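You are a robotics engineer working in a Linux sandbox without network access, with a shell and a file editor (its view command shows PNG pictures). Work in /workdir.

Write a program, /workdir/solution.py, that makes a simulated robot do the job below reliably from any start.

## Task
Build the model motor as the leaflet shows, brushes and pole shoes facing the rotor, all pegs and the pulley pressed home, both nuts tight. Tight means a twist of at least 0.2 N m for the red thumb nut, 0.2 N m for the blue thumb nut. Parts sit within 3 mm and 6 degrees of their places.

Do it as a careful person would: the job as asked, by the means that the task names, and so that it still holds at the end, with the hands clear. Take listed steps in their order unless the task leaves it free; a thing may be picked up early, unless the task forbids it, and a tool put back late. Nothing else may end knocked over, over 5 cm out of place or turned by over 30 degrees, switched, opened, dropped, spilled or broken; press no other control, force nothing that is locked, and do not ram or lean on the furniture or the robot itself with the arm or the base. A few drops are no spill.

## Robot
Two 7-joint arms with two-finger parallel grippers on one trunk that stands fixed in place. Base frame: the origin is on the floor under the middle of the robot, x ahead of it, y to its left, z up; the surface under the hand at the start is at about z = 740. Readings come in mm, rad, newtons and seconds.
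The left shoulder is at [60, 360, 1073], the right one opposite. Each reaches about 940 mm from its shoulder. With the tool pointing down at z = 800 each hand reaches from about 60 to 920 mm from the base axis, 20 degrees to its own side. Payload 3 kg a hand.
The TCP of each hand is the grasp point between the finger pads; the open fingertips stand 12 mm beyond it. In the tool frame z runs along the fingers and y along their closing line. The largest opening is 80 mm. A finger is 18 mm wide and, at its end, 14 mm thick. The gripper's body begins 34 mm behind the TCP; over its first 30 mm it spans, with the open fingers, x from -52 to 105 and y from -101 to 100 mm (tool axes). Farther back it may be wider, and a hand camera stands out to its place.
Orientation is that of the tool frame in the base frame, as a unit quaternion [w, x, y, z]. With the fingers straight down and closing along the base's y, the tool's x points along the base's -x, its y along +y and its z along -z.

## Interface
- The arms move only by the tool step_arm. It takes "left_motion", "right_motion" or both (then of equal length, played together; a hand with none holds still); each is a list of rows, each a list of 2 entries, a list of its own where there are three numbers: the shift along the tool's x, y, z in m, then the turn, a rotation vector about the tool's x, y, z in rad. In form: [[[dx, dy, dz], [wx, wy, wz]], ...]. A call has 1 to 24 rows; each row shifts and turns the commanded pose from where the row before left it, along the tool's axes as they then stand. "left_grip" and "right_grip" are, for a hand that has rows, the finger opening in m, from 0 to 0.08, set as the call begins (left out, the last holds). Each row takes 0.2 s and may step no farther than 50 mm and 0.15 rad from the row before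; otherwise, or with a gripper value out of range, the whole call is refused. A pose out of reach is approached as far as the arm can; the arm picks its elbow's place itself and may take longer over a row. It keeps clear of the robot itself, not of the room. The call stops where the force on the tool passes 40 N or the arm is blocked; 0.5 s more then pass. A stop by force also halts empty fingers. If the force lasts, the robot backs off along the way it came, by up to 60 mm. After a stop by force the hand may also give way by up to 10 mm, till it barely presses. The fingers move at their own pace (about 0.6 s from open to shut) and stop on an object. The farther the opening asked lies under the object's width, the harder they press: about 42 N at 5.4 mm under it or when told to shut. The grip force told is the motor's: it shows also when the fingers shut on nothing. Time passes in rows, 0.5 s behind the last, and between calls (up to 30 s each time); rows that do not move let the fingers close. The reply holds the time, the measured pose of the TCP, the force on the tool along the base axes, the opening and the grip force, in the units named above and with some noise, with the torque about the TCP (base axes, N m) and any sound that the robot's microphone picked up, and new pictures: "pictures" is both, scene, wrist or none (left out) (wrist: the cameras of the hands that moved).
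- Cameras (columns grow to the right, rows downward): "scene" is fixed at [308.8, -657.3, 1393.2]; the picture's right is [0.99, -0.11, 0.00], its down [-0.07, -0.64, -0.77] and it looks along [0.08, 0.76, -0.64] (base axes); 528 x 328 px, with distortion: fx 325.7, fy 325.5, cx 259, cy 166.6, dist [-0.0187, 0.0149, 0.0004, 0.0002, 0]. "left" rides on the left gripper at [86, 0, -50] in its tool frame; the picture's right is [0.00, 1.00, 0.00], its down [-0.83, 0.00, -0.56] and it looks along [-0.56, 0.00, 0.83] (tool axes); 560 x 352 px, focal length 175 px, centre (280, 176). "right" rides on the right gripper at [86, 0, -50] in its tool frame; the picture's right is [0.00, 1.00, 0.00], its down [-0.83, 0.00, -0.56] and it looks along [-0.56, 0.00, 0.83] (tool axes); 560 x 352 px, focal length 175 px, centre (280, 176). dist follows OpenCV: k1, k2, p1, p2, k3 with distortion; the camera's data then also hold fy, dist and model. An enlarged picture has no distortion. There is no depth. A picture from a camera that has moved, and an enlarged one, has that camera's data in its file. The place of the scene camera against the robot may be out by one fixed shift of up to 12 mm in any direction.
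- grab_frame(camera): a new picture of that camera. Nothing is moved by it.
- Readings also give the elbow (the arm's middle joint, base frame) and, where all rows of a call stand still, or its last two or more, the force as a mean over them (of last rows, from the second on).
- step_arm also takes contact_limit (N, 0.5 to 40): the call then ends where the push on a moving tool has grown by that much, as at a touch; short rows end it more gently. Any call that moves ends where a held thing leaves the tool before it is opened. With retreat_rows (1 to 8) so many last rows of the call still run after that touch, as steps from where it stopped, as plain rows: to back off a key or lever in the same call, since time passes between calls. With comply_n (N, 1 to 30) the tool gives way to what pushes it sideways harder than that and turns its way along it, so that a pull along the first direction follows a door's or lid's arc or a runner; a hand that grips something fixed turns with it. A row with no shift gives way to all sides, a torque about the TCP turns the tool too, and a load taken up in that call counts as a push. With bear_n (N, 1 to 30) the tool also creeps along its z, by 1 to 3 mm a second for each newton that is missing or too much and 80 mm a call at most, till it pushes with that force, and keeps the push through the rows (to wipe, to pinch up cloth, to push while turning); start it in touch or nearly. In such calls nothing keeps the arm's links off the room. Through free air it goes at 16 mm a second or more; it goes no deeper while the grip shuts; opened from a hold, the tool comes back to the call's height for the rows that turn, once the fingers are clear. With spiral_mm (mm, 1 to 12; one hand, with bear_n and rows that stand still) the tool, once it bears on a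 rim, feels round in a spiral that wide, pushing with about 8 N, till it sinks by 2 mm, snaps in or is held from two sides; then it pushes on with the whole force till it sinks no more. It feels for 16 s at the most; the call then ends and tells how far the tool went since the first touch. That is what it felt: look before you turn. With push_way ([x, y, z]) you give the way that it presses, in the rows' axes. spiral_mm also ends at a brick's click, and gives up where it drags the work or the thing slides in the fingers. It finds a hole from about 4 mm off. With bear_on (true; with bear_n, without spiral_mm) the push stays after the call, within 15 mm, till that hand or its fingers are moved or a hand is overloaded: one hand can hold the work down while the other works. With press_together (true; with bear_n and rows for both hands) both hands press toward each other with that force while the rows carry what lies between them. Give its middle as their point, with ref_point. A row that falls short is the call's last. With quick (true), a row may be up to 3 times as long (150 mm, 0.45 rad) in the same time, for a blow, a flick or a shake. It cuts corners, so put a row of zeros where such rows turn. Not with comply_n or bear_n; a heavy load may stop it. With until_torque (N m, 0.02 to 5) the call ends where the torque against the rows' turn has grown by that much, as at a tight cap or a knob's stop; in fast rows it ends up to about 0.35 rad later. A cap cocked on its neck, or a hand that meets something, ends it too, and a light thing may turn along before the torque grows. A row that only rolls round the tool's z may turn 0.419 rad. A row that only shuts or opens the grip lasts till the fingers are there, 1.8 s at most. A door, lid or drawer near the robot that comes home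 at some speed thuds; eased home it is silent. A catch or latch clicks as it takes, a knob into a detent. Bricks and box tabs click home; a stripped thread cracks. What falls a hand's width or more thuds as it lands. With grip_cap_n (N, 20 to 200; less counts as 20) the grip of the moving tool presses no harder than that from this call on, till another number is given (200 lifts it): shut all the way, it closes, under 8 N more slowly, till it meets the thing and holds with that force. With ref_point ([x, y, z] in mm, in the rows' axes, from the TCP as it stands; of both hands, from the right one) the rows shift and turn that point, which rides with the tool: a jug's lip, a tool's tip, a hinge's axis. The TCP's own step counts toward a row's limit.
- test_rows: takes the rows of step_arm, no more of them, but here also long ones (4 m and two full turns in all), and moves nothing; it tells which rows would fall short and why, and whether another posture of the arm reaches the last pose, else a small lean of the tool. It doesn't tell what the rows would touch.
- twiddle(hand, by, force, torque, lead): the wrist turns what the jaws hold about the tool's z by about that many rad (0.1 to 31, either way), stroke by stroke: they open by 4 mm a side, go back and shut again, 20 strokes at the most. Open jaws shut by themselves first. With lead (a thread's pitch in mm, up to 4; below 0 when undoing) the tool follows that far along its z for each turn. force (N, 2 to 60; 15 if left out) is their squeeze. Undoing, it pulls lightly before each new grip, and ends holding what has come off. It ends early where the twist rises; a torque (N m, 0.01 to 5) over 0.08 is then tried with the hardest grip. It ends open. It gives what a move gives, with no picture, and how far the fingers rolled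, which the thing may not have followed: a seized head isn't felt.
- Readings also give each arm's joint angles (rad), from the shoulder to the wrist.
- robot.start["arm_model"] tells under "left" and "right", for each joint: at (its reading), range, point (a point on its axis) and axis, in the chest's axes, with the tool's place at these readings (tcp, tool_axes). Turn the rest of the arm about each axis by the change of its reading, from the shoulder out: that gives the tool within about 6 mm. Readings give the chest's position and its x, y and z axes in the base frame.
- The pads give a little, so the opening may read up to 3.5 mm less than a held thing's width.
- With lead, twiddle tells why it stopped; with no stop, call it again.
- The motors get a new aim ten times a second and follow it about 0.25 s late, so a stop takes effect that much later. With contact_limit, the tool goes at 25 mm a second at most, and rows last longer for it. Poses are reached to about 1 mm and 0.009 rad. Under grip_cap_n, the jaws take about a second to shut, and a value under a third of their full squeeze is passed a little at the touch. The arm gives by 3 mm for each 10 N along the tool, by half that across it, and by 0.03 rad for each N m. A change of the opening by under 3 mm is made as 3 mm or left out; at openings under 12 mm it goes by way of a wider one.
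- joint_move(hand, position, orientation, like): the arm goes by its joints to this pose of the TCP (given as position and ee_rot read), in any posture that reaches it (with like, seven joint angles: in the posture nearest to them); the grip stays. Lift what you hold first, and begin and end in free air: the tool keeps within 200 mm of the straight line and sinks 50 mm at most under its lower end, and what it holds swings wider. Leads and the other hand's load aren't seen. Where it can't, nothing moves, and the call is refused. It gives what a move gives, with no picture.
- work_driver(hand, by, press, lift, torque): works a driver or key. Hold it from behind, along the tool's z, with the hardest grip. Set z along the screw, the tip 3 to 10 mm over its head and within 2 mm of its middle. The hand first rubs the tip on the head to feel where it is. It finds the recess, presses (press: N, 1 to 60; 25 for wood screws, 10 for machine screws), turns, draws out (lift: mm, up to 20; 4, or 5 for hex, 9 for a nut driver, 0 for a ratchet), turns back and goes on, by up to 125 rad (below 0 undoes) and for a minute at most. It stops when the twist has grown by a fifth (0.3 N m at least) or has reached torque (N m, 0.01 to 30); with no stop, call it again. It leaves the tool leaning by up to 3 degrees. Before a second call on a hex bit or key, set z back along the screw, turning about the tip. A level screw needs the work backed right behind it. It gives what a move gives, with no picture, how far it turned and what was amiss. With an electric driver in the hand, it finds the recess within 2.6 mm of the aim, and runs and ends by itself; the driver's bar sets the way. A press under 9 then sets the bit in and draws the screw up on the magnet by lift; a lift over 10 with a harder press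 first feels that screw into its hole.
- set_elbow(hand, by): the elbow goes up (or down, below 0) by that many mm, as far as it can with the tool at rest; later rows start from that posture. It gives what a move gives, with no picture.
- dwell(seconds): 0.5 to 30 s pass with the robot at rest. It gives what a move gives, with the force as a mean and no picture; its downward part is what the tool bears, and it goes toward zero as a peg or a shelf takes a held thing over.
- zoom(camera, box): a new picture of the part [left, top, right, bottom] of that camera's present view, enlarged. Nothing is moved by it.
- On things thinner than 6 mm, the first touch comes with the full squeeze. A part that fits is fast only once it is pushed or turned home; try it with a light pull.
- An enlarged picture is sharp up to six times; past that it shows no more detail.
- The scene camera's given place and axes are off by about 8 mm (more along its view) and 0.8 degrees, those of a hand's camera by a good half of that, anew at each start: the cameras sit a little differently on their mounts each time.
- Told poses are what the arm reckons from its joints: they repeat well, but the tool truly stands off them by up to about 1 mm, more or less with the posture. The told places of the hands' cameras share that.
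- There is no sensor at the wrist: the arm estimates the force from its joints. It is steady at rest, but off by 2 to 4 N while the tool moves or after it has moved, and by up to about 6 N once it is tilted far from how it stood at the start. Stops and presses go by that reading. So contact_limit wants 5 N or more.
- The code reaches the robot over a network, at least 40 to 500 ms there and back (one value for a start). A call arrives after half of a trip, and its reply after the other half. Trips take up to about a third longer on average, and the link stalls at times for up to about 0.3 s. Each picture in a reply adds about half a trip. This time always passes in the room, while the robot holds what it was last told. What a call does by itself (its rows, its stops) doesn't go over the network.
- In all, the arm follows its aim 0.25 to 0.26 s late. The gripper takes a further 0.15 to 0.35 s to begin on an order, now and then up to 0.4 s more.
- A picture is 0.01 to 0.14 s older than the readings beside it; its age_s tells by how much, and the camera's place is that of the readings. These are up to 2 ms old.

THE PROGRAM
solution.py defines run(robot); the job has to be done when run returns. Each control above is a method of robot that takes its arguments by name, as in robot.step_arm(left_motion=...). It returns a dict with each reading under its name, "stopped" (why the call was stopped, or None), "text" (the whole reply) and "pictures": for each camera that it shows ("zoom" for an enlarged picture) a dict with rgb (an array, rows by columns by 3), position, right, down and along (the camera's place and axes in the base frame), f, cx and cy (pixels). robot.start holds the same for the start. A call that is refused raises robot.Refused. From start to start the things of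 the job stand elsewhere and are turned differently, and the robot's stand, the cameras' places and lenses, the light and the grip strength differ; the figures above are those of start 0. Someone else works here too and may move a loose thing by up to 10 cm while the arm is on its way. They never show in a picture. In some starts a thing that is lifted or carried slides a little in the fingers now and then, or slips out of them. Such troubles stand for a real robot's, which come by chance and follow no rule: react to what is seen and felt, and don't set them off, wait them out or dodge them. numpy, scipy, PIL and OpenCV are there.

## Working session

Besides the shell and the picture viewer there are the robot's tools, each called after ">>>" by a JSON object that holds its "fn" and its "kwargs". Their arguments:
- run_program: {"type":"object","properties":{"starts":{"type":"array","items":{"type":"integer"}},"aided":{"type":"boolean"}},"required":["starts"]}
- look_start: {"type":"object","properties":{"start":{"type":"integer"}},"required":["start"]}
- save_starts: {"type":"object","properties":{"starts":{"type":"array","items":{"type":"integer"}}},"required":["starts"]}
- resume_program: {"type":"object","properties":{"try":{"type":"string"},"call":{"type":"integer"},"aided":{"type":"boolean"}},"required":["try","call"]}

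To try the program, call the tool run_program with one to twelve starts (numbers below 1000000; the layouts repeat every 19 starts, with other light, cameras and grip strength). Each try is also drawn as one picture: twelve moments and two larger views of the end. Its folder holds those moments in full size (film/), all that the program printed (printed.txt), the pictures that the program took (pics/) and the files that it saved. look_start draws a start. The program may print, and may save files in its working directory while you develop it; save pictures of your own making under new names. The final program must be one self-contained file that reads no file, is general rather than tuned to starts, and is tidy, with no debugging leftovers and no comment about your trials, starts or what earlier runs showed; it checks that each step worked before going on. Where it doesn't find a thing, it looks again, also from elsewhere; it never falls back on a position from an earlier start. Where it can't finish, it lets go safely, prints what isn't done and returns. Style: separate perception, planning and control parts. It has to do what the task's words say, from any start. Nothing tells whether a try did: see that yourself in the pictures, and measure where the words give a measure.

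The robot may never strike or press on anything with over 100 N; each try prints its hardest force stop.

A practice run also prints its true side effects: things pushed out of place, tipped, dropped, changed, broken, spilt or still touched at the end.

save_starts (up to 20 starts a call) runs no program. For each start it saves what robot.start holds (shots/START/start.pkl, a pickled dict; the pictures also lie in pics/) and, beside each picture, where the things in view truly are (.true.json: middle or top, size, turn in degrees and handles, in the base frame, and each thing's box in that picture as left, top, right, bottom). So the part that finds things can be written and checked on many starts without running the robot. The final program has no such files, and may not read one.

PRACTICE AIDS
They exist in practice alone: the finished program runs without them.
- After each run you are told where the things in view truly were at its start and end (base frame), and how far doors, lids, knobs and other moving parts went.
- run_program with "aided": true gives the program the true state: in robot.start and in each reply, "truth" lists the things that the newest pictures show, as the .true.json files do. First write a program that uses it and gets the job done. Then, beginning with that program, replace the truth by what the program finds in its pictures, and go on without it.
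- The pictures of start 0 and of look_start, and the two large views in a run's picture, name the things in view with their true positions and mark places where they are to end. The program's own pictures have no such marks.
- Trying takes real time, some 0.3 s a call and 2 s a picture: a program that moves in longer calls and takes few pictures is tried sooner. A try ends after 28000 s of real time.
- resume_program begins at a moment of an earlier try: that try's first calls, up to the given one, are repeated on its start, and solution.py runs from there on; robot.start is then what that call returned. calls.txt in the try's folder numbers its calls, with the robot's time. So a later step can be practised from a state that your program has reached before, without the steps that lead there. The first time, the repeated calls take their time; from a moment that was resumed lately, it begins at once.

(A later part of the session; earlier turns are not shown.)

View /workdir/tmp/a.png

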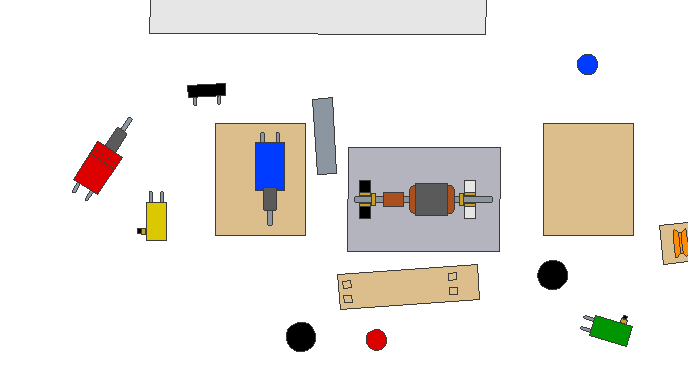

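```bash
cd /workdir; ls; wc -l src/*; cat dev/cfg.txt; ls runs | tail -20
```

```text
dev
pics
runs
shots
solution.py
src
start0
tmp
   241 src/a_geometry.py
   273 src/b_kit.py
   220 src/c_vision.py
   298 src/d_search.py
    89 src/e_kinematics.py
   597 src/f_planner.py
   175 src/g_arm.py
    89 src/h_mover.py
   319 src/i_lookout.py
   267 src/j_fitter.py
   148 src/k_job.py
  2716 total
dict(stop=-1)
027_start2
027_start3
027_start4
027_start5
027_start6
027_start7
027_start9
028_start16
029_start16
030_start0
031_start20
031_start23
031_start24
031_start25
031_start26
031_start27
031_start28
031_start29
031_start30
031_start31
```

```bash
cd /workdir; cat src/f_planner.py
```

```text
BODY_MARGIN = 4.0
LIMB_RADIUS = 70.0
TRUNK_RADIUS = 120.0
JAW_PLAY = 8.0
LEAST_ROOM = 0.8


@functools.lru_cache(maxsize=None)
def hand_boxes(opening):
    """Middles and half sizes of the hand's boxes; the six of the fingers come first."""
    ranges = np.vstack([finger_boxes(opening), np.add(HAND_BODY, (-BODY_MARGIN, BODY_MARGIN) * 3)]).reshape(-1, 3, 2)
    return ranges.mean(axis=2), np.diff(ranges, axis=2)[..., 0] / 2


def room_for(boxes, tool, points, enough=8.0):
    """The least distance from boxes in the tool's frame to the points, up to enough."""
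    middles, halves = boxes
    local = (points - tool[:3, 3]) @ tool[:3, :3]
    local = local[local[:, 2] < (middles + halves)[:, 2].max() + enough]
    local = local[np.all(np.abs(local[:, :2]) < (np.abs(middles) + halves)[:, :2].max(axis=0) + enough, axis=1)]
    outside = np.maximum(np.abs(local[:, None] - middles) - halves, 0)
    return np.sqrt(np.einsum("nbd,nbd->nb", outside, outside).min(initial=enough ** 2))


def room_along(boxes, tools, points):
    room = np.inf
    for tool in tools:
        room = min(room, room_for(boxes, tool, points))
        if room < LEAST_ROOM:
            break
    return room


def lowest_points(boxes, tool):
    middles, halves = boxes
    return tool[2, 3] + middles @ tool[2, :3] - halves @ np.abs(tool[2, :3])


def clears_table(tool, opening):
    heights = lowest_points(hand_boxes(opening), tool) - TABLE
    return heights[:6].min() > 0 and heights[6:].min() > 12


def hands_apart(one, others):
    """How far apart at least the two hands are, for one grasp and several others on the same part."""
    (middles, halves), relative = hand_boxes(one.opening), inverse(one.tool) @ np.array([g.tool for g in others])
    other_middles, other_halves = np.array([hand_boxes(g.opening) for g in others]).transpose(1, 0, 2, 3)
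    rotations = relative[:, :3, :3]
    offsets = (other_middles @ rotations.transpose(0, 2, 1) + relative[:, None, :3, 3])[:, None] - middles[:, None]
    along_one = np.abs(offsets) - halves[:, None] - (other_halves @ np.abs(rotations).transpose(0, 2, 1))[:, None]
    along_other = np.abs(offsets @ rotations[:, None]) - other_halves[:, None] - (halves @ np.abs(rotations))[:, :, None]
    return np.maximum(along_one, along_other).max(axis=3).min(axis=(1, 2))


def tilt_of(tool):
    return np.degrees(np.arccos(np.clip(-tool[2, 2], -1, 1)))


def cramp(room):
    """The cost of having little room."""
    return 3.0 * max(1 - room / 6, 0) ** 2


@dataclass(eq=False)
class Grasp:
    """The tool's pose in a part's frame. Grasps of one family differ only by a twin of the part."""
    tool: np.ndarray
    width: float
    contact: np.ndarray
    cost: float = 0.0
    family: int = -1

    @property
    def opening(self):
        return round(self.width + JAW_PLAY)

    def moved(self, before=np.eye(4), back=0.0):
        return Grasp(before @ self.tool @ shift(z=-back), self.width, carry(before, self.contact), self.cost, self.family)


def kind_of(grasp, frame):
    """Searches are spread over these kinds of grasps, so that no one kind uses up their patience."""
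    return grasp.width, round(tilt_of(frame @ grasp.tool) / 15)


@functools.lru_cache(maxsize=None)
def grasps_of(part):
    """One grasp of each family: the pads lie well on the part, and the rest of the hand keeps off it."""
    pad = np.array([(x, 0, z) for x in (-7, -3.5, 0, 3.5, 7) for z in (-5, -0.5, 4, 7.2, 10.5)])
    shape, grasps = part.shape, []
    for point, axis, width in part.pinches:
        square = frame_from(point, axis, X if abs(axis[2]) > 0.9 else Z)
        for degrees, back in itertools.product(range(0, 360, 15), (0, 3.5, 7, 10.5)):
            tool = square @ turn("y", degrees) @ shift(z=-back)
            touching = np.all([shape.depth(carry(tool, pad + side * (width / 2 - 1.8) * Y)) < 0 for side in (-1, 1)], axis=0)
            if touching.sum() < 4 or pad[touching, 2].min() > 5:
                continue
            contact = pad[touching].mean(axis=0)
            cost = 2 * max(1 - touching.sum() / 16, 0) + np.linalg.norm(contact - (0, 0, 3)) / 10
            for flipped in (tool, tool @ turn("z", 180)):
                if room_along(hand_boxes(width + 3), (flipped, flipped @ shift(z=-15)), shape.cloud[::2]) > LEAST_ROOM:
                    grasps.append(Grasp(flipped, width, carry(tool, contact), cost, len(grasps)))
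    return grasps


class Scene:
    """Where everything is believed to be. A thing whose place is not known has no frame."""

    def __init__(self):
        self.base = Thing("base", base_shape(), [(Z, 0)], [np.eye(4)])
        self.holders = [Thing("parts holder", holder_shape(), [(Z, 0)], HALF_TURN) for _ in range(2)]
        self.parts = motor_parts()
        self.fixtures = []
        self.motor_shapes = {}

    def things(self, *without):
        things = [self.base, *self.holders, *self.fixtures, *self.parts]
        return [thing for thing in things if thing.frame is not None and thing not in without]

    def bodies(self, *without):
        return [thing.body for thing in self.things(*without)]

    def cloud(self, near, reach, without):
        """Points on the things that come within reach of a place."""
        points = np.vstack([np.empty((0, 3))] + [thing.cloud for thing in self.things(without)
                                                 if np.linalg.norm(thing.middle - near) < reach + thing.shape.radius])
        return points[(points[:, 2] > TABLE + 1) & (np.linalg.norm(points - near, axis=1) < reach)]

    def loose(self, *without):
        return [part for part in self.parts if not part.mounted and part.frame is not None and part not in without]

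    def mounted(self):
        return [part for part in self.parts if part.mounted]

    def seat_of(self, part):
        return self.base.frame @ part.seat

    def motor(self):
        """The base with what is on it so far, as one thing; the edges of parts with play do not count."""
        parts = tuple(self.mounted())
        if parts not in self.motor_shapes:
            self.motor_shapes[parts] = joined([(self.base.shape, np.eye(4), True)]
                                              + [(part.shape, part.seat, part.sits_firmly) for part in parts])
        return Thing("motor", self.motor_shapes[parts], self.base.rests, self.base.twins, self.base.frame)

    def standing_out(self, part):
        """How far a part that has entered its seat still stands out of it; None if it is elsewhere."""
        for twin in part.twins if part.frame is not None else ():
            off = inverse(self.seat_of(part)) @ part.frame @ twin
            out = -off[:3, 3] @ part.way
            if -3 < out < part.travel + 2 and gap(off, pose(-out * part.way))[0] < 3.5 and gap(off, np.eye(4))[1] < 13:
                return out
        return None

    @contextlib.contextmanager
    def supposing(self, frames):
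        """Puts things at other places (or nowhere) for the while."""
        before = {thing: thing.frame for thing in frames}
        try:
            for thing, frame in frames.items():
                thing.frame = frame
            yield
        finally:
            for thing, frame in before.items():
                thing.frame = frame

    def forget_motor(self):
        for thing in [self.base, *self.mounted()]:
            thing.forget()

    def move_base(self, frame):
        change = frame @ inverse(self.base.frame)
        for thing in [self.base, *self.mounted()]:
            thing.frame = change @ thing.frame


@dataclass
class Stop:
    """A grasp of one arm on a part at one place."""
    side: str
    grasp: Grasp
    frame: np.ndarray
    joints: np.ndarray
    cost: float

    @property
    def tool(self):
        return self.frame @ self.grasp.tool


def cheapest(candidates, complete, patience=25):
    """The best completion of (cost so far, ...) candidates; complete gives (added cost, result) or None."""
    best_cost, best = np.inf, None
    for count, (cost, *rest) in enumerate(sorted(candidates, key=first)):
        if cost > best_cost - 0.1 or count > (patience if best is not None else 8 * patience):
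            break
        done = complete(*rest)
        if done is not None and cost + done[0] < best_cost:
            best_cost, best = cost + done[0], done[1]
    return best_cost, best


class Planner:
    """Chooses grasps, handovers, free spots and safe ways for the arms."""

    HANDOVER_COST = 4.0

    def __init__(self, scene, kinematics):
        self.scene, self.kinematics = scene, kinematics
        self.postures = {}
        self.ground = np.empty((0, 2))
        self.shunned = []

    @staticmethod
    def other(side):
        return "left" if side == "right" else "right"

    def limb_is_clear(self, side, joints):
        limb = self.kinematics[side].limb(joints)
        rooms = [limb[:, 2].min() - TABLE - 60, np.linalg.norm(limb[:, :2], axis=1).min() - TRUNK_RADIUS]
        rooms += [thing.shape.depth(carry(inverse(thing.frame), limb)).min()
                  for thing in self.scene.fixtures if thing.corners[:, 2].max() > TABLE + 60]
        return min(rooms) > LIMB_RADIUS

    def posture(self, side, tool):
        """(strain, joints) of a sound posture that also lets the hand draw back and up, or None."""
        key = side, *np.round(tool[:3, 3] / 2), *np.round(tool[:3, :3].ravel(), 2)
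        if key not in self.postures:
            kinematics, self.postures[key] = self.kinematics[side], None
            aways = tool @ shift(z=-85), shift(z=75) @ tool
            joints = kinematics.posture(tool) if all(map(kinematics.may_reach, (tool, *aways))) else None
            if joints is not None and self.limb_is_clear(side, joints):
                drawn = [kinematics.solve(away, joints) for away in aways]
                if all(posture is not None for posture in drawn):
                    self.postures[key] = max(kinematics.strain(joints), 0.7 * max(map(kinematics.strain, drawn))), joints
        return self.postures[key]

    def shun(self, side, tool):
        """Notes a pose at which an arm had no success, so that further plans rather take others."""
        self.shunned.append((side, tool))

    def stop(self, side, grasp, frame):
        tool = frame @ grasp.tool
        posture = self.posture(side, tool)
        if posture is None or posture[0] > 6:
            return None
        failures = sum(by == side and np.all(np.less(gap(tool, place), (100, 20))) for by, place in self.shunned)
        return Stop(side, grasp, frame, posture[1], posture[0] + 4 * failures)

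    def pick_options(self, part, skews=(0,)):
        """(cost, grasp, frame) for the ways of taking a part from where it lies.

        With a skew (degrees) the jaws come at it askance, and turn it to that frame as they shut.
        """
        options, centre = [], part.shape.skin_points.mean(axis=0)
        for twin, grasp, skew in itertools.product(part.twins, grasps_of(part), skews):
            grasp, frame = grasp.moved(twin), part.frame
            if skew:
                frame = frame @ grasp.tool @ turn("x", skew) @ inverse(grasp.tool)
            tool = frame @ grasp.tool
            if tilt_of(tool) < 46 and clears_table(tool, grasp.opening):
                lever = np.linalg.norm(frame[:2, :3] @ (grasp.contact - centre))
                options.append((grasp.cost + (tilt_of(tool) / 25) ** 2 + lever / 20 + abs(skew) / 4, grasp, frame))
        cloud = self.scene.cloud(part.middle, 250, part)
        roomy, counts = [], collections.Counter()
        for cost, grasp, frame in sorted(options, key=first):
            if counts[kind_of(grasp, frame)] < 70:
                room = room_along(hand_boxes(grasp.opening), [frame @ grasp.tool @ shift(z=-back)
                                                              for back in (0, 14, 35, 60, 85)], cloud)
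                if room > LEAST_ROOM:
                    roomy.append((cost + cramp(room), grasp, frame))
                    counts[kind_of(grasp, frame)] += 1
        return roomy

    def bracing(self):
        """The Stop at which a hand holds the far post against the push on the pulley."""
        post = self.scene.parts[0]
        side = "left" if self.scene.base.frame[1, 0] < 0 else "right"
        grasp = Grasp(frame_from((0, 0, 41), Y, -Z), 48, np.array([0.0, 0.0, 37.0]))
        return self.stop(side, grasp, self.scene.seat_of(post))

    def may_place(self, part, side):
        return not part.goes_on_sideways or side != self.bracing().side

    def around_seat(self, part):
        """Points on what the hand must keep off while it brings a part home."""
        cloud = self.scene.cloud(self.scene.seat_of(part)[:3, 3], 250, part)
        if part.goes_on_sideways:
            cloud = np.vstack([cloud, carry(self.bracing().tool, hand_shape(56).cloud)])
        return cloud

    def placing_cost(self, part, grasp, seat, cloud, limit=36):
        """What it costs to bring a part home with this grasp, or None if the hand does not fit."""
        tool = seat @ grasp.tool
        if tilt_of(tool) > (limit / 4 if part.fit == "screwed" else limit) or not clears_table(tool, grasp.opening):
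            return None
        on_the_way = (tool, pose(-part.travel * seat[:3, :3] @ part.way) @ tool, tool @ shift(z=-15))
        room = room_along(hand_boxes(grasp.opening), on_the_way, cloud)
        if room < LEAST_ROOM:
            return None
        lever = np.linalg.norm(np.cross(grasp.contact - part.shape.skin_points.mean(axis=0), part.way))
        eye = carry(inverse(self.scene.base.frame) @ tool, NOMINAL_MOUNT[:3, 3])
        unseen = part.seat[2, 3] == 0 and eye[1] * np.sign(part.seat[1, 3]) < 0
        return 1.5 * grasp.cost + (tilt_of(tool) / 18) ** 2 + lever / 10 + cramp(room) + 2 * unseen

    def place_options(self, part):
        """(cost, grasp, seat) for the ways of bringing a part home."""
        seat, cloud = self.scene.seat_of(part), self.around_seat(part)
        options = [(self.placing_cost(part, grasp.moved(twin), seat, cloud), grasp.moved(twin), seat)
                   for twin, grasp in itertools.product(part.twins, grasps_of(part))
                   if (seat @ twin @ grasp.tool)[2, 2] < -0.8]
        return [option for option in options if option[0] is not None]

    def placing(self, part, side, grasp):
        """The best Stop at which an arm brings the part home as it holds it, or None."""
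        if not self.may_place(part, side):
            return None
        seat, cloud = self.scene.seat_of(part), self.around_seat(part)
        costs = [(self.placing_cost(part, grasp.moved(twin), seat, cloud, 48), twin) for twin in part.twins]

        def complete(twin):
            stop = self.stop(side, grasp, seat @ twin)
            return stop and (stop.cost, stop)

        return cheapest([pair for pair in costs if pair[0] is not None], complete)[1]

    def meeting(self, part, side, giving, taking):
        """Stops of the giving and the taking arm at which they can both hold the part, or None."""
< truncated lines 331-349 >
...     if all(self.in_free_air(frame @ grasp.tool, self.boxes(grasp.opening, part, grasp), cloud)
                       for grasp in grasps.values()):
                    stops = [self.stop(name, grasp, frame) for name, grasp in grasps.items()]
                    if all(stops) and self.limbs_apart(*stops):
                        return stops[0].cost + stops[1].cost + height / 200, stops
                    if height > 140:
                        break
            return None

        return cheapest(candidates, complete, 6)

    def limbs_apart(self, one, other):
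        limbs = [self.kinematics[stop.side].limb(stop.joints) for stop in (one, other)]
        return np.linalg.norm(limbs[0][:, None] - limbs[1], axis=2).min() > 2 * LIMB_RADIUS + 15

    def within_reach(self, side, options, each):
        """(cost, Stop) for the cheapest (cost, grasp, frame) options that an arm reaches; so many for each width."""
        stops, families, failed, kept = [], set(), collections.Counter(), collections.Counter()
        for cost, grasp, frame in sorted(options, key=first):
            if kept[grasp.width] < each and failed[kind_of(grasp, frame)] < 40 and grasp.family not in families:
                stop = self.stop(side, grasp, frame)
                if stop:
                    stops.append((cost + stop.cost, stop))
                    kept[grasp.width] += 1
                    families.update([grasp.family] if stop.cost < 0.5 else [])
                else:
                    failed[kind_of(grasp, frame)] += 1
        return stops

    def homes(self, part, side, places, each):
        return self.within_reach(side, places, each) if self.may_place(part, side) else []

    def regripping(self, part):
        """The Stop at which to take hold of a part again that stands on its seat, or None."""
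        places = [(cost, grasp, part.frame) for cost, grasp, _ in self.place_options(part)]
        return min((pair for side in self.kinematics for pair in self.homes(part, side, places, 6)),
                   key=first, default=(0, None))[1]

    @staticmethod
    def takeovers(part, giving, places):
        """(cost, grasp) for second hands that fit beside the first and can bring the part to one of the places."""
        options = [(cost, stop.grasp.moved(twin)) for cost, stop in places for twin in part.twins]
        options = [(cost, grasp) for cost, grasp in options if grasp.tool[:3, 2] @ giving.tool[:3, 2] < 0.6][:600]
        rooms = np.full(len(options), 9.0)
        for one, other in ((0, 0), (0, 18), (0, 45), (18, 0), (45, 0)):
            live = np.flatnonzero(rooms > 1.5)
            if len(live):
                rooms[live] = np.minimum(rooms[live], hands_apart(
                    giving.moved(back=one), [options[k][1].moved(back=other) for k in live]))
        return sorted(((cost + cramp(room), grasp) for (cost, grasp), room in zip(options, rooms) if room > 1.5), key=first)

    def handover(self, part, side, giving):
        """The giving and the taking Stop for passing a held part to a hand that can bring it home, or None."""
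        places = self.homes(part, self.other(side), self.place_options(part), 60)
        return cheapest(self.takeovers(part, giving, places), functools.partial(self.meeting, part, side, giving), 8)[1]

    def picking(self, part):
        """The Stop at which to take a part so that it can be brought home, or None."""
        picks, places = self.pick_options(part), self.place_options(part)
        if not picks or not places:
            return None
        families = collections.defaultdict(list)
        for option in sorted(places, key=first):
            families[option[1].family].append(option)

        def directly(side, grasp):
            stop, options = self.stop(side, grasp, part.frame), families[grasp.family]
            lasts = self.homes(part, side, options, 6) if stop else []
            return (stop.cost + min(lasts, key=first)[0] - options[0][0], stop) if lasts else None

        def by_handover(stop, taking):
            cost, stops = self.meeting(part, stop.side, stop.grasp, taking)
            return stops and (cost, stop)

        sides = self.sides_for(part.middle)
        best = cheapest([(cost + families[grasp.family][0][0] + bias, side, grasp) for cost, grasp, _ in picks
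                         if grasp.family in families for bias, side in sides], directly)
        if best[0] > min(picks, key=first)[0] + min(places, key=first)[0] + self.HANDOVER_COST:
            pairs = []
            for bias, side in sides:
                lasts = self.homes(part, self.other(side), places, 60)
                pairs += [(cost + more + bias + self.HANDOVER_COST, stop, taking)
                          for cost, stop in self.within_reach(side, picks, 30)
                          for more, taking in self.takeovers(part, stop.grasp, lasts)[:4]]
            best = min(best, cheapest(pairs, by_handover), key=first)
        return best[1]

    def blocker(self, part, at_seat=True):
        """A loose part that lies on this one or, with at_seat, where it has to go; or None."""
        seat = self.scene.seat_of(part)
        above = [(shift(z=rise) @ part.frame, -1.5) for rise in (5, 12, 25)]
        on_the_way = [(pose(-out * seat[:3, :3] @ part.way) @ seat, 2.0) for out in (0, part.travel + 5) if at_seat]
        for other, (frame, margin) in itertools.product(self.scene.loose(part), above + on_the_way):
            if np.linalg.norm(other.middle - carry(frame, part.shape.middle)) < part.shape.radius + other.shape.radius \
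                    and part.shape.depth(carry(inverse(frame), other.cloud)).min() < margin:
                return other
        return None

    def hindrance(self, part, plan):
        """A loose part nearby without which, or else without which and its fellows, plan(part) succeeds; or None."""
        def distance(other):
            return min(np.linalg.norm(other.middle - place) for place in (part.middle, self.scene.seat_of(part)[:3, 3]))

        def succeeds_without(others):
            with self.scene.supposing(dict.fromkeys(others)):
                return plan(part) is not None

        near = [other for other in sorted(self.scene.loose(part), key=distance) if distance(other) < 125][:4]
        if not near or not succeeds_without(near):
            return None
        for other in near[:0:-1] + near[:1]:
            rest = [kept for kept in near if kept is not other]
            near = rest if rest and succeeds_without(rest) else near
        return near[0]

    def lifting(self, part, skews=(0,)):
        """The Stop at which to take a part just to lay it elsewhere, or None."""
        picks = self.pick_options(part, skews)
        return min(((bias + cost, stop) for bias, side in self.sides_for(part.middle)
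                    for cost, stop in self.within_reach(side, picks, 8)), key=first, default=(0, None))[1]

    def gets_shut_in(self, part):
        """Whether no hand will get at a part once the parts before it stand on the base."""
        place = self.scene.parts.index(part)
        frames = {other: self.scene.seat_of(other) if k < place else None for k, other in enumerate(self.scene.parts)}
        with self.scene.supposing({**frames, part: part.frame}):
            return self.lifting(part) is None

    def on_known_ground(self, points):
        """Which points lie amid the places where things have been seen to lie."""
        seen = [thing.middle[:2] for thing in self.scene.things(*self.scene.fixtures)]
        self.ground = np.unique(np.vstack([self.ground, np.round(seen)]), axis=0)
        border = ConvexHull(self.ground).equations
        return (points[..., :2] @ border[:, :2].T + border[:, 2]).max(axis=-1) < 6

    def dragging(self, part):
        """(Stop, last tool pose) for sliding a part under the fingertips to where it can be taken, or None."""
        start, outline = part.frame, part.cloud
        centre = carry(start, part.shape.skin_points.mean(axis=0))
        top = outline[np.linalg.norm(outline[:, :2] - centre[:2], axis=1) < 14, 2].max()
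        cloud = self.scene.cloud(centre, 380, part)
        beside = KDTree(cloud[cloud[:, 2] > outline[:, 2].min() + 1])
        least = min(beside.query(outline[::3])[0].min() - 1, 4)
        span = part.span if abs(start[2, 2]) > 0.99 else 0.0
        presses = [frame_from((*centre[:2], top + 12), turn("z", yaw)[:3, :3] @ (start[:3, 1] if span else X), -Z) @ shift(x)
                   for x in (0, -3, 3) for yaw in range(0, 360, 180 if span else 15)]
        presses.sort(key=lambda tool: -room_for(hand_boxes(round(span)), tool, cloud, 5))

        def change(share, length, way, yaw):
            return pose(centre + share * length * turn("z", way)[:3, 0]) @ turn("z", share * yaw) @ pose(-centre)

        def complete(*move):
            path = [change(share, *move) for share in np.linspace(0, 1, 3 + int(move[0] + abs(move[2])) // 10)]
            if not self.on_known_ground(carry(path[-1], centre)) or any(
                    beside.query(carry(step, outline[::3]), distance_upper_bound=5)[0].min() < least for step in path):
                return None
            for share in (0.7, 1):
                with self.scene.supposing({part: change(share, *move) @ start}):
                    if self.lifting(part) is None:
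                        return None
            for tool, (_, side) in itertools.product(presses[:24], sorted(self.sides_for(centre))):
                if room_along(hand_boxes(round(span)), [step @ tool for step in [shift(z=40), *path]], cloud) > 2:
                    stop = self.stop(side, Grasp(inverse(start) @ tool, span, np.zeros(3)), start)
                    if stop and self.kinematics[side].solve(path[-1] @ tool, stop.joints) is not None:
                        return 0.0, (stop, path[-1] @ tool)
            return None

        moves = itertools.product((0, 20, 35, 55, 80, 110, 150), range(0, 360, 30), (0, 45, -45, 80, -80) if span else (0,))
        return cheapest([(length / 30 + abs(yaw) / 60, length, way, yaw) for length, way, yaw in moves
                         if length or (yaw and not way)], complete, 60)[1]

    def free_spots(self, part):
        """(cost, point) of spots with room for a part: on the holders, or on the table amid the job's things."""
        things = self.scene.things(part)
        spots = np.mgrid[250:760:15, -560:560:15, TABLE:TABLE + 1].reshape(3, -1).T
        levels = [spots[self.on_known_ground(spots - 20 * X)]]
        tops = [(x, y, HOLDER_HEIGHT) for x in (-12, 0, 12) for y in (-25, 0, 25)]
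        levels += [carry(holder.frame, tops) for holder in self.scene.holders if holder.frame is not None]
        cloud, found = np.vstack([thing.cloud[::3] for thing in things]), []
        for spots in levels:
            room = KDTree(cloud[cloud[:, 2] > spots[0, 2] + 1.5, :2]).query(spots[:, :2])[0] - min(part.shape.radius, 55)
            away = np.linalg.norm(spots - part.middle, axis=1)
            costs = np.maximum(35 - room, 0) / 8 + away / 200 + 2 * (away < 70)
            costs += np.abs(spots[:, 0] - 480) / 150 + np.maximum(np.abs(spots[:, 1]) - 330, 0) / 100
            found += [(costs[k], spots[k]) for k in np.argsort(costs) if room[k] > 5][:4]
        return found

    def laying(self, part, side, grasp):
        """The Stop at which an arm lays a held part on a free spot, best on a face that it rests on; or None."""
        attitudes = [upright(up) @ twin for up in part.shape.stable_ups or [Z] for twin in part.twins]
        attitudes = [(0, attitude) for attitude in sorted(attitudes, key=lambda turned: tilt_of(turned @ grasp.tool))[:2]]
        spots, candidates = self.free_spots(part), []
        for worry, attitude in attitudes + [(12, pose(rotation=part.frame[:3, :3]))]:
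            middle, foot = carry(attitude, part.shape.middle), carry(attitude, part.shape.corners)[:, 2].min()
            hand = lowest_points(hand_boxes(grasp.opening), attitude @ grasp.tool).min() - 0.5
            resting = shift(-middle[0], -middle[1], -min(foot, hand)) @ attitude
            worry += (tilt_of(resting @ grasp.tool) / 25) ** 2 + max(foot - hand, 0)
            candidates += [(cost + worry, pose(spot) @ turn("z", yaw) @ resting)
                           for cost, spot in spots for yaw in range(0, 360, 45)]
        finished = [carry(self.scene.seat_of(other), other.shape.cloud[::3]) for other in self.scene.parts]

        def complete(frame):
            tool = frame @ grasp.tool
            cloud = np.vstack([self.scene.cloud(tool[:3, 3], 250, part), *finished])
            cloud = cloud[cloud[:, 2] > carry(frame, part.shape.corners)[:, 2].min() + 1.5]
            room = room_along(self.boxes(grasp.opening, part, grasp), (tool, shift(z=25) @ tool), cloud)
            stop = self.stop(side, grasp, frame) if room > 4 else None
            return stop and (stop.cost, stop)

        return cheapest(candidates, complete, 40)[1]

    @staticmethod
    def sides_for(point):
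        """(cost, side) of the arms that may work at a point."""
        return [(max(-sign * point[1], 0) / 150, side) for side, sign in (("left", 1), ("right", -1))
                if sign * point[1] > -470]

    @staticmethod
    def boxes(opening, part=None, grasp=None):
        """The hand's boxes, with one more for a part that it holds."""
        middles, halves = hand_boxes(round(opening))
        if part is None:
            return middles, halves
        corners = carry(inverse(grasp.tool), part.shape.corners)
        low, high = corners.min(axis=0), corners.max(axis=0)
        return np.vstack([middles, (low + high) / 2]), np.vstack([halves, (high - low) / 2])

    @staticmethod
    def in_free_air(tool, boxes, cloud, margin=18.0):
        return lowest_points(boxes, tool).min() > TABLE + 45 and room_for(boxes, tool, cloud, margin) >= margin

    def way(self, side, joints, target, goal, boxes, cloud, headroom):
        """How far to rise before a move by the joints, and the raised end of it: (rise, pose, joints) or None."""
        kinematics = self.kinematics[side]
        here = kinematics.forward(joints)[0]
        rises = sorted(itertools.product((0, 30, 65, 110, 170, 250), repeat=2), key=lambda pair: sum(pair) + max(pair))

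        @functools.lru_cache(maxsize=None)
        def raised(at_end, rise):
            tool = shift(z=rise) @ (target if at_end else here)
            return kinematics.solve(tool, goal if at_end else joints) if self.in_free_air(tool, boxes, cloud) else None

        for before, after in rises:
            ends = raised(False, before), raised(True, after)
            if ends[0] is not None and ends[1] is not None and all(
                    self.in_free_air(shift(z=-8 - headroom) @ kinematics.forward(step)[0], boxes, cloud)
                    and self.limb_is_clear(side, step) for step in np.linspace(*ends, 14)[1:-1]):
                return before, shift(z=after) @ target, ends[1]
        return None
```

```bash
cd /workdir; sed -n 328,352p src/f_planner.py; cat src/k_job.py; cat dev/dry.py
```

```text
    def meeting(self, part, side, giving, taking):
        """Stops of the giving and the taking arm at which they can both hold the part, or None."""
        grasps = {side: giving, self.other(side): taking}
        left, right = grasps["left"].tool[:3, 2], grasps["right"].tool[:3, 2]
        facing = left @ right < -0.8
        across = unit(right - left + 1e-3 * grasps["left"].tool[:3, 0])
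        down = giving.tool[:3, 0] if left @ right < -0.99 else left + right
        level = frame_from((0, 0, 0), across, across * (across @ down) - down)
        level = inverse(pose((giving.contact + taking.contact) / 2) @ level)
        base = self.scene.base.middle
        spots = [(np.clip(base[0], 430, 500), np.clip(base[1] + y, -130, 130)) for y in (-170, 170)]
        spots.sort(key=lambda spot: -abs(spot[1] - base[1]))
        rolls = range(-180, 180, 45) if facing else (-50, -25, 0, 25, 50)
        candidates = [((roll / 60) ** 2 * (not facing) + (yaw / 50) ** 2, turn("z", yaw) @ turn("y", roll) @ level)
                      for roll in rolls for yaw in (-35, 0, 35)]
        cloud = self.scene.cloud(np.r_[spots[0], TABLE + 100], 330, part)

        def complete(attitude):
            for height in (100, 130, 165, 210):
                frame = shift(*spots[0], TABLE + height) @ attitude
                if all(self.in_free_air(frame @ grasp.tool, self.boxes(grasp.opening, part, grasp), cloud)
                       for grasp in grasps.values()):
                    stops = [self.stop(name, grasp, frame) for name, grasp in grasps.items()]
                    if all(stops) and self.limbs_apart(*stops):


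# ======================================================================================
# The job
# ======================================================================================

ATTEMPTS = 8
HOME = 1.5
SKEWS = (-10, -5, 5, 10)


class Job:
    """Mounts the parts in the order of the leaflet."""

    def __init__(self, robot):
        self.scene = Scene()
        self.mover = Mover(robot, self.scene)
        self.planner = self.mover.planner
        self.lookout = Lookout(self.scene, self.mover)
        self.fitter = Fitter(self.scene, self.mover, self.lookout)

    def loaded_arm(self):
        return next((arm for arm in self.mover.arms.values() if arm.load), None)

    def put_aside(self, part, depth=3):
        """Lays a part elsewhere or, if no hand can take it where it lies, does something about that."""
        planner, fitter = self.planner, self.fitter
        other = planner.blocker(part, False) if depth else None
        if other is None:
            if stop := planner.lifting(part) or planner.lifting(part, SKEWS):
                return fitter.lay_down(fitter.pick(part, stop))
            if drag := planner.dragging(part):
                return fitter.drag(part, *drag)
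            other = depth and (planner.hindrance(part, planner.lifting) or planner.hindrance(part, planner.dragging))
        if not other:
            raise Impasse(f"no hand can take the {part.name}")
        return self.put_aside(other, depth - 1)

    def get_ready(self, part=None):
        """Empties the hands of anything but the part, and makes sure of the base's place."""
        self.lookout.locate(self.scene.base)
        arm = self.loaded_arm()
        if arm and arm.load.part is not part:
            self.fitter.lay_down(arm)

    def clear_ground(self):
        """Moves the parts that the growing motor would shut in."""
        for part in self.scene.parts:
            for _ in range(6):
                try:
                    self.get_ready()
                    if part.last_seen is not None:
                        self.lookout.locate(part)
                    if part.frame is None or not self.planner.gets_shut_in(part):
                        break
                    self.put_aside(part)
                except Impasse:
                    break
                except Trouble as trouble:
                    print(trouble)

    def fetch(self, part):
        """Clears the way for a part and picks it up."""
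        for _ in range(5):
            self.lookout.locate(part)
            blocker = self.planner.blocker(part)
            stop = None if blocker else self.planner.picking(part)
            if stop:
                return self.fitter.pick(part, stop)
            self.put_aside(blocker or self.planner.hindrance(part, self.planner.picking) or part)
        raise Trouble(f"the way for the {part.name} is not clear")

    def deliver(self, arm):
        """Brings a held part home, by way of the other hand if need be."""
        part = arm.load.part
        for _ in range(7):
            if arm.load.in_doubt:
                break
            stop = self.planner.placing(part, arm.side, arm.load.grasp)
            stops = None if stop else self.planner.handover(part, arm.side, arm.load.grasp)
            if stop:
                if self.fitter.bring_home(arm, stop):
                    return arm
            elif stops:
                arm = self.fitter.hand_over(arm, *stops)
            else:
                break
        self.fitter.lay_down(arm)
        raise Trouble(f"the {part.name} has to be taken afresh")

    def attempt(self, part):
        """One go at a part from whatever state it is in. True if it is home."""
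        self.get_ready(part)
        arm = self.loaded_arm()
        if arm is None:
            self.lookout.locate(part)
        if arm is None and self.scene.standing_out(part) is not None:
            arm = self.fitter.finish_again(part)
        else:
            arm = self.deliver(arm or self.fetch(part))
        proud = self.lookout.check_seating(arm, part)
        if proud is None and self.scene.standing_out(part) is not None:
            part.forget()
        if proud is None:
            raise Trouble(f"the {part.name} is not on its seat")
        return proud < HOME and (part.tight or part.fit != "screwed")

    def mount(self, part):
        self.planner.shunned.clear()
        for _ in range(ATTEMPTS):
            try:
                part.mounted = self.attempt(part)
            except Displaced as trouble:
                print(trouble)
                self.scene.forget_motor()
            except Trouble as trouble:
                print(trouble)
            if part.mounted:
                return True
        return False

    def wind_up(self):
        """Leaves nothing in the hands, and takes them clear of the work."""
        for arm in self.mover.arms.values():
            for step in (self.fitter.lay_down, self.fitter.set_down):
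                with contextlib.suppress(Trouble):
                    if arm.load:
                        step(arm)
        for arm in self.mover.arms.values():
            with contextlib.suppress(Trouble):
                self.mover.park(arm)

    def run(self):
        try:
            self.lookout.first_survey()
            self.clear_ground()
            for part in self.scene.parts:
                if not part.mounted and not self.mount(part):
                    break
        except Trouble as trouble:
            print(trouble)
        self.wind_up()
        left_over = [part.name for part in self.scene.parts if not part.mounted]
        print("not done: " + ", ".join(left_over) if left_over else "the motor is built")


def run(robot):
    Job(robot).run()
from off import *
import builtins, types
def dry(run,verbose=False):
    st=pickle.load(open(f'/workdir/runs/{run}.pkl','rb')); sc0,_=world(run)
    class R: start=st['start']; Refused=ValueError
    job=Job(R); sc=job.scene; ev=[]
    for t,u in zip([sc.base,*sc.holders,*sc.parts],[sc0.base,*sc0.holders,*sc0.parts]): t.frame=u.frame; t.mounted=u.mounted
    sc.fixtures=sc0.fixtures; mv=job.mover; pl=job.planner
    def put(arm,tool,j=None):
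        arm.tool=arm.aim=tool; jj=arm.kinematics.solve(tool,arm.joints if j is None else j)
        if jj is None: ev.append('IK!')
        else: arm.joints=jj
        if arm.load: arm.load.part.frame=tool@inverse(arm.load.grasp.tool)
        return {'stopped':None,'text':''}
    for a in mv.arms.values():
        a.glide=lambda *t,a=a,opening=None,**k:(setattr(a,'width',opening or a.width),put(a,t[-1]))[1]
        a.swing=lambda t,j,a=a:put(a,t,j)
    def locate(t):
        if t.frame is None: raise Trouble('not found '+t.name)
    job.lookout.locate=locate; job.lookout.first_survey=lambda:None; job.lookout.check_seating=lambda a,p:0.0
    F=job.fitter
    def pick(part,stop):
        arm=mv.take_turn(stop.side); mv.travel(arm,stop.tool@shift(z=-85),stop.joints,stop.grasp.opening); put(arm,stop.tool)
        arm.load=Load(part,stop.grasp,stop.grasp.width); put(arm,shift(z=45)@stop.tool); ev.append(part.name.split()[0][:2]+part.name.split()[-1][:2]+':'+stop.side[0]+f'{tilt_of(stop.tool):.0f}'); return arm
    def drag(part,stop,end):
        arm=mv.take_turn(stop.side); mv.travel(arm,stop.tool@shift(z=-85),stop.joints,stop.grasp.width); part.frame=end@inverse(stop.tool)@part.frame; put(arm,shift(z=50)@end); ev.append('DRAG '+part.name)
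    def hand_over(g,giving,taking):
        part,t=g.load.part,g.other; mv.travel(g,giving.tool,giving.joints); mv.travel(t,taking.tool@shift(z=-70),taking.joints,taking.grasp.opening); put(t,taking.tool)
        g.load=None; t.load=Load(part,taking.grasp,taking.grasp.width); put(g,g.tool@shift(z=-60)); ev[-1]+='H'; return t
    def lay_down(arm):
        part=arm.load.part; stop=pl.laying(part,arm.side,arm.load.grasp)
        if stop is None: raise Trouble('no place')
        mv.take_turn(arm.side); mv.travel(arm,shift(z=70)@stop.tool,stop.joints); put(arm,stop.tool); arm.load=None; put(arm,stop.tool@shift(z=-45)); ev[-1]+='LAY'
    def bring_home(arm,stop):
        part=arm.load.part; mv.take_turn(arm.side); mv.travel(arm,shift(z=40)@pose(-(part.travel+6)*sc.seat_of(part)[:3,:3]@part.way)@stop.tool,stop.joints)
        if part.goes_on_sideways:
            b=pl.bracing(); mv.travel(arm.other,b.tool@shift(z=-50),b.joints,56)
        put(arm,stop.tool); arm.load=None; part.frame=sc.seat_of(part); part.tight=True; put(arm,stop.tool@shift(z=-40)); ev[-1]+=f'{tilt_of(stop.tool):.0f}'.rjust(3,'_'); return True
    F.pick,F.drag,F.hand_over,F.lay_down,F.bring_home=pick,drag,hand_over,lay_down,bring_home
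    sys.modules['sol'].print=lambda *a:ev.append('['+str(a[0])[:44]+']'); sys.modules['sol'].ATTEMPTS=2
    t=time.process_time(); job.run(); print(run[4:],round(time.process_time()-t),' '.join(e for e in ev if verbose or not(':' in e and 'LAY' not in e and '[' not in e)),flush=True)
    return job
if __name__=='__main__':
    for r in sys.argv[1:]:
        try: dry(r if '/' in r else r+'/ck_o',os.environ.get('V'))
        except Exception: import traceback; print(r,traceback.format_exc()[-600:])
```

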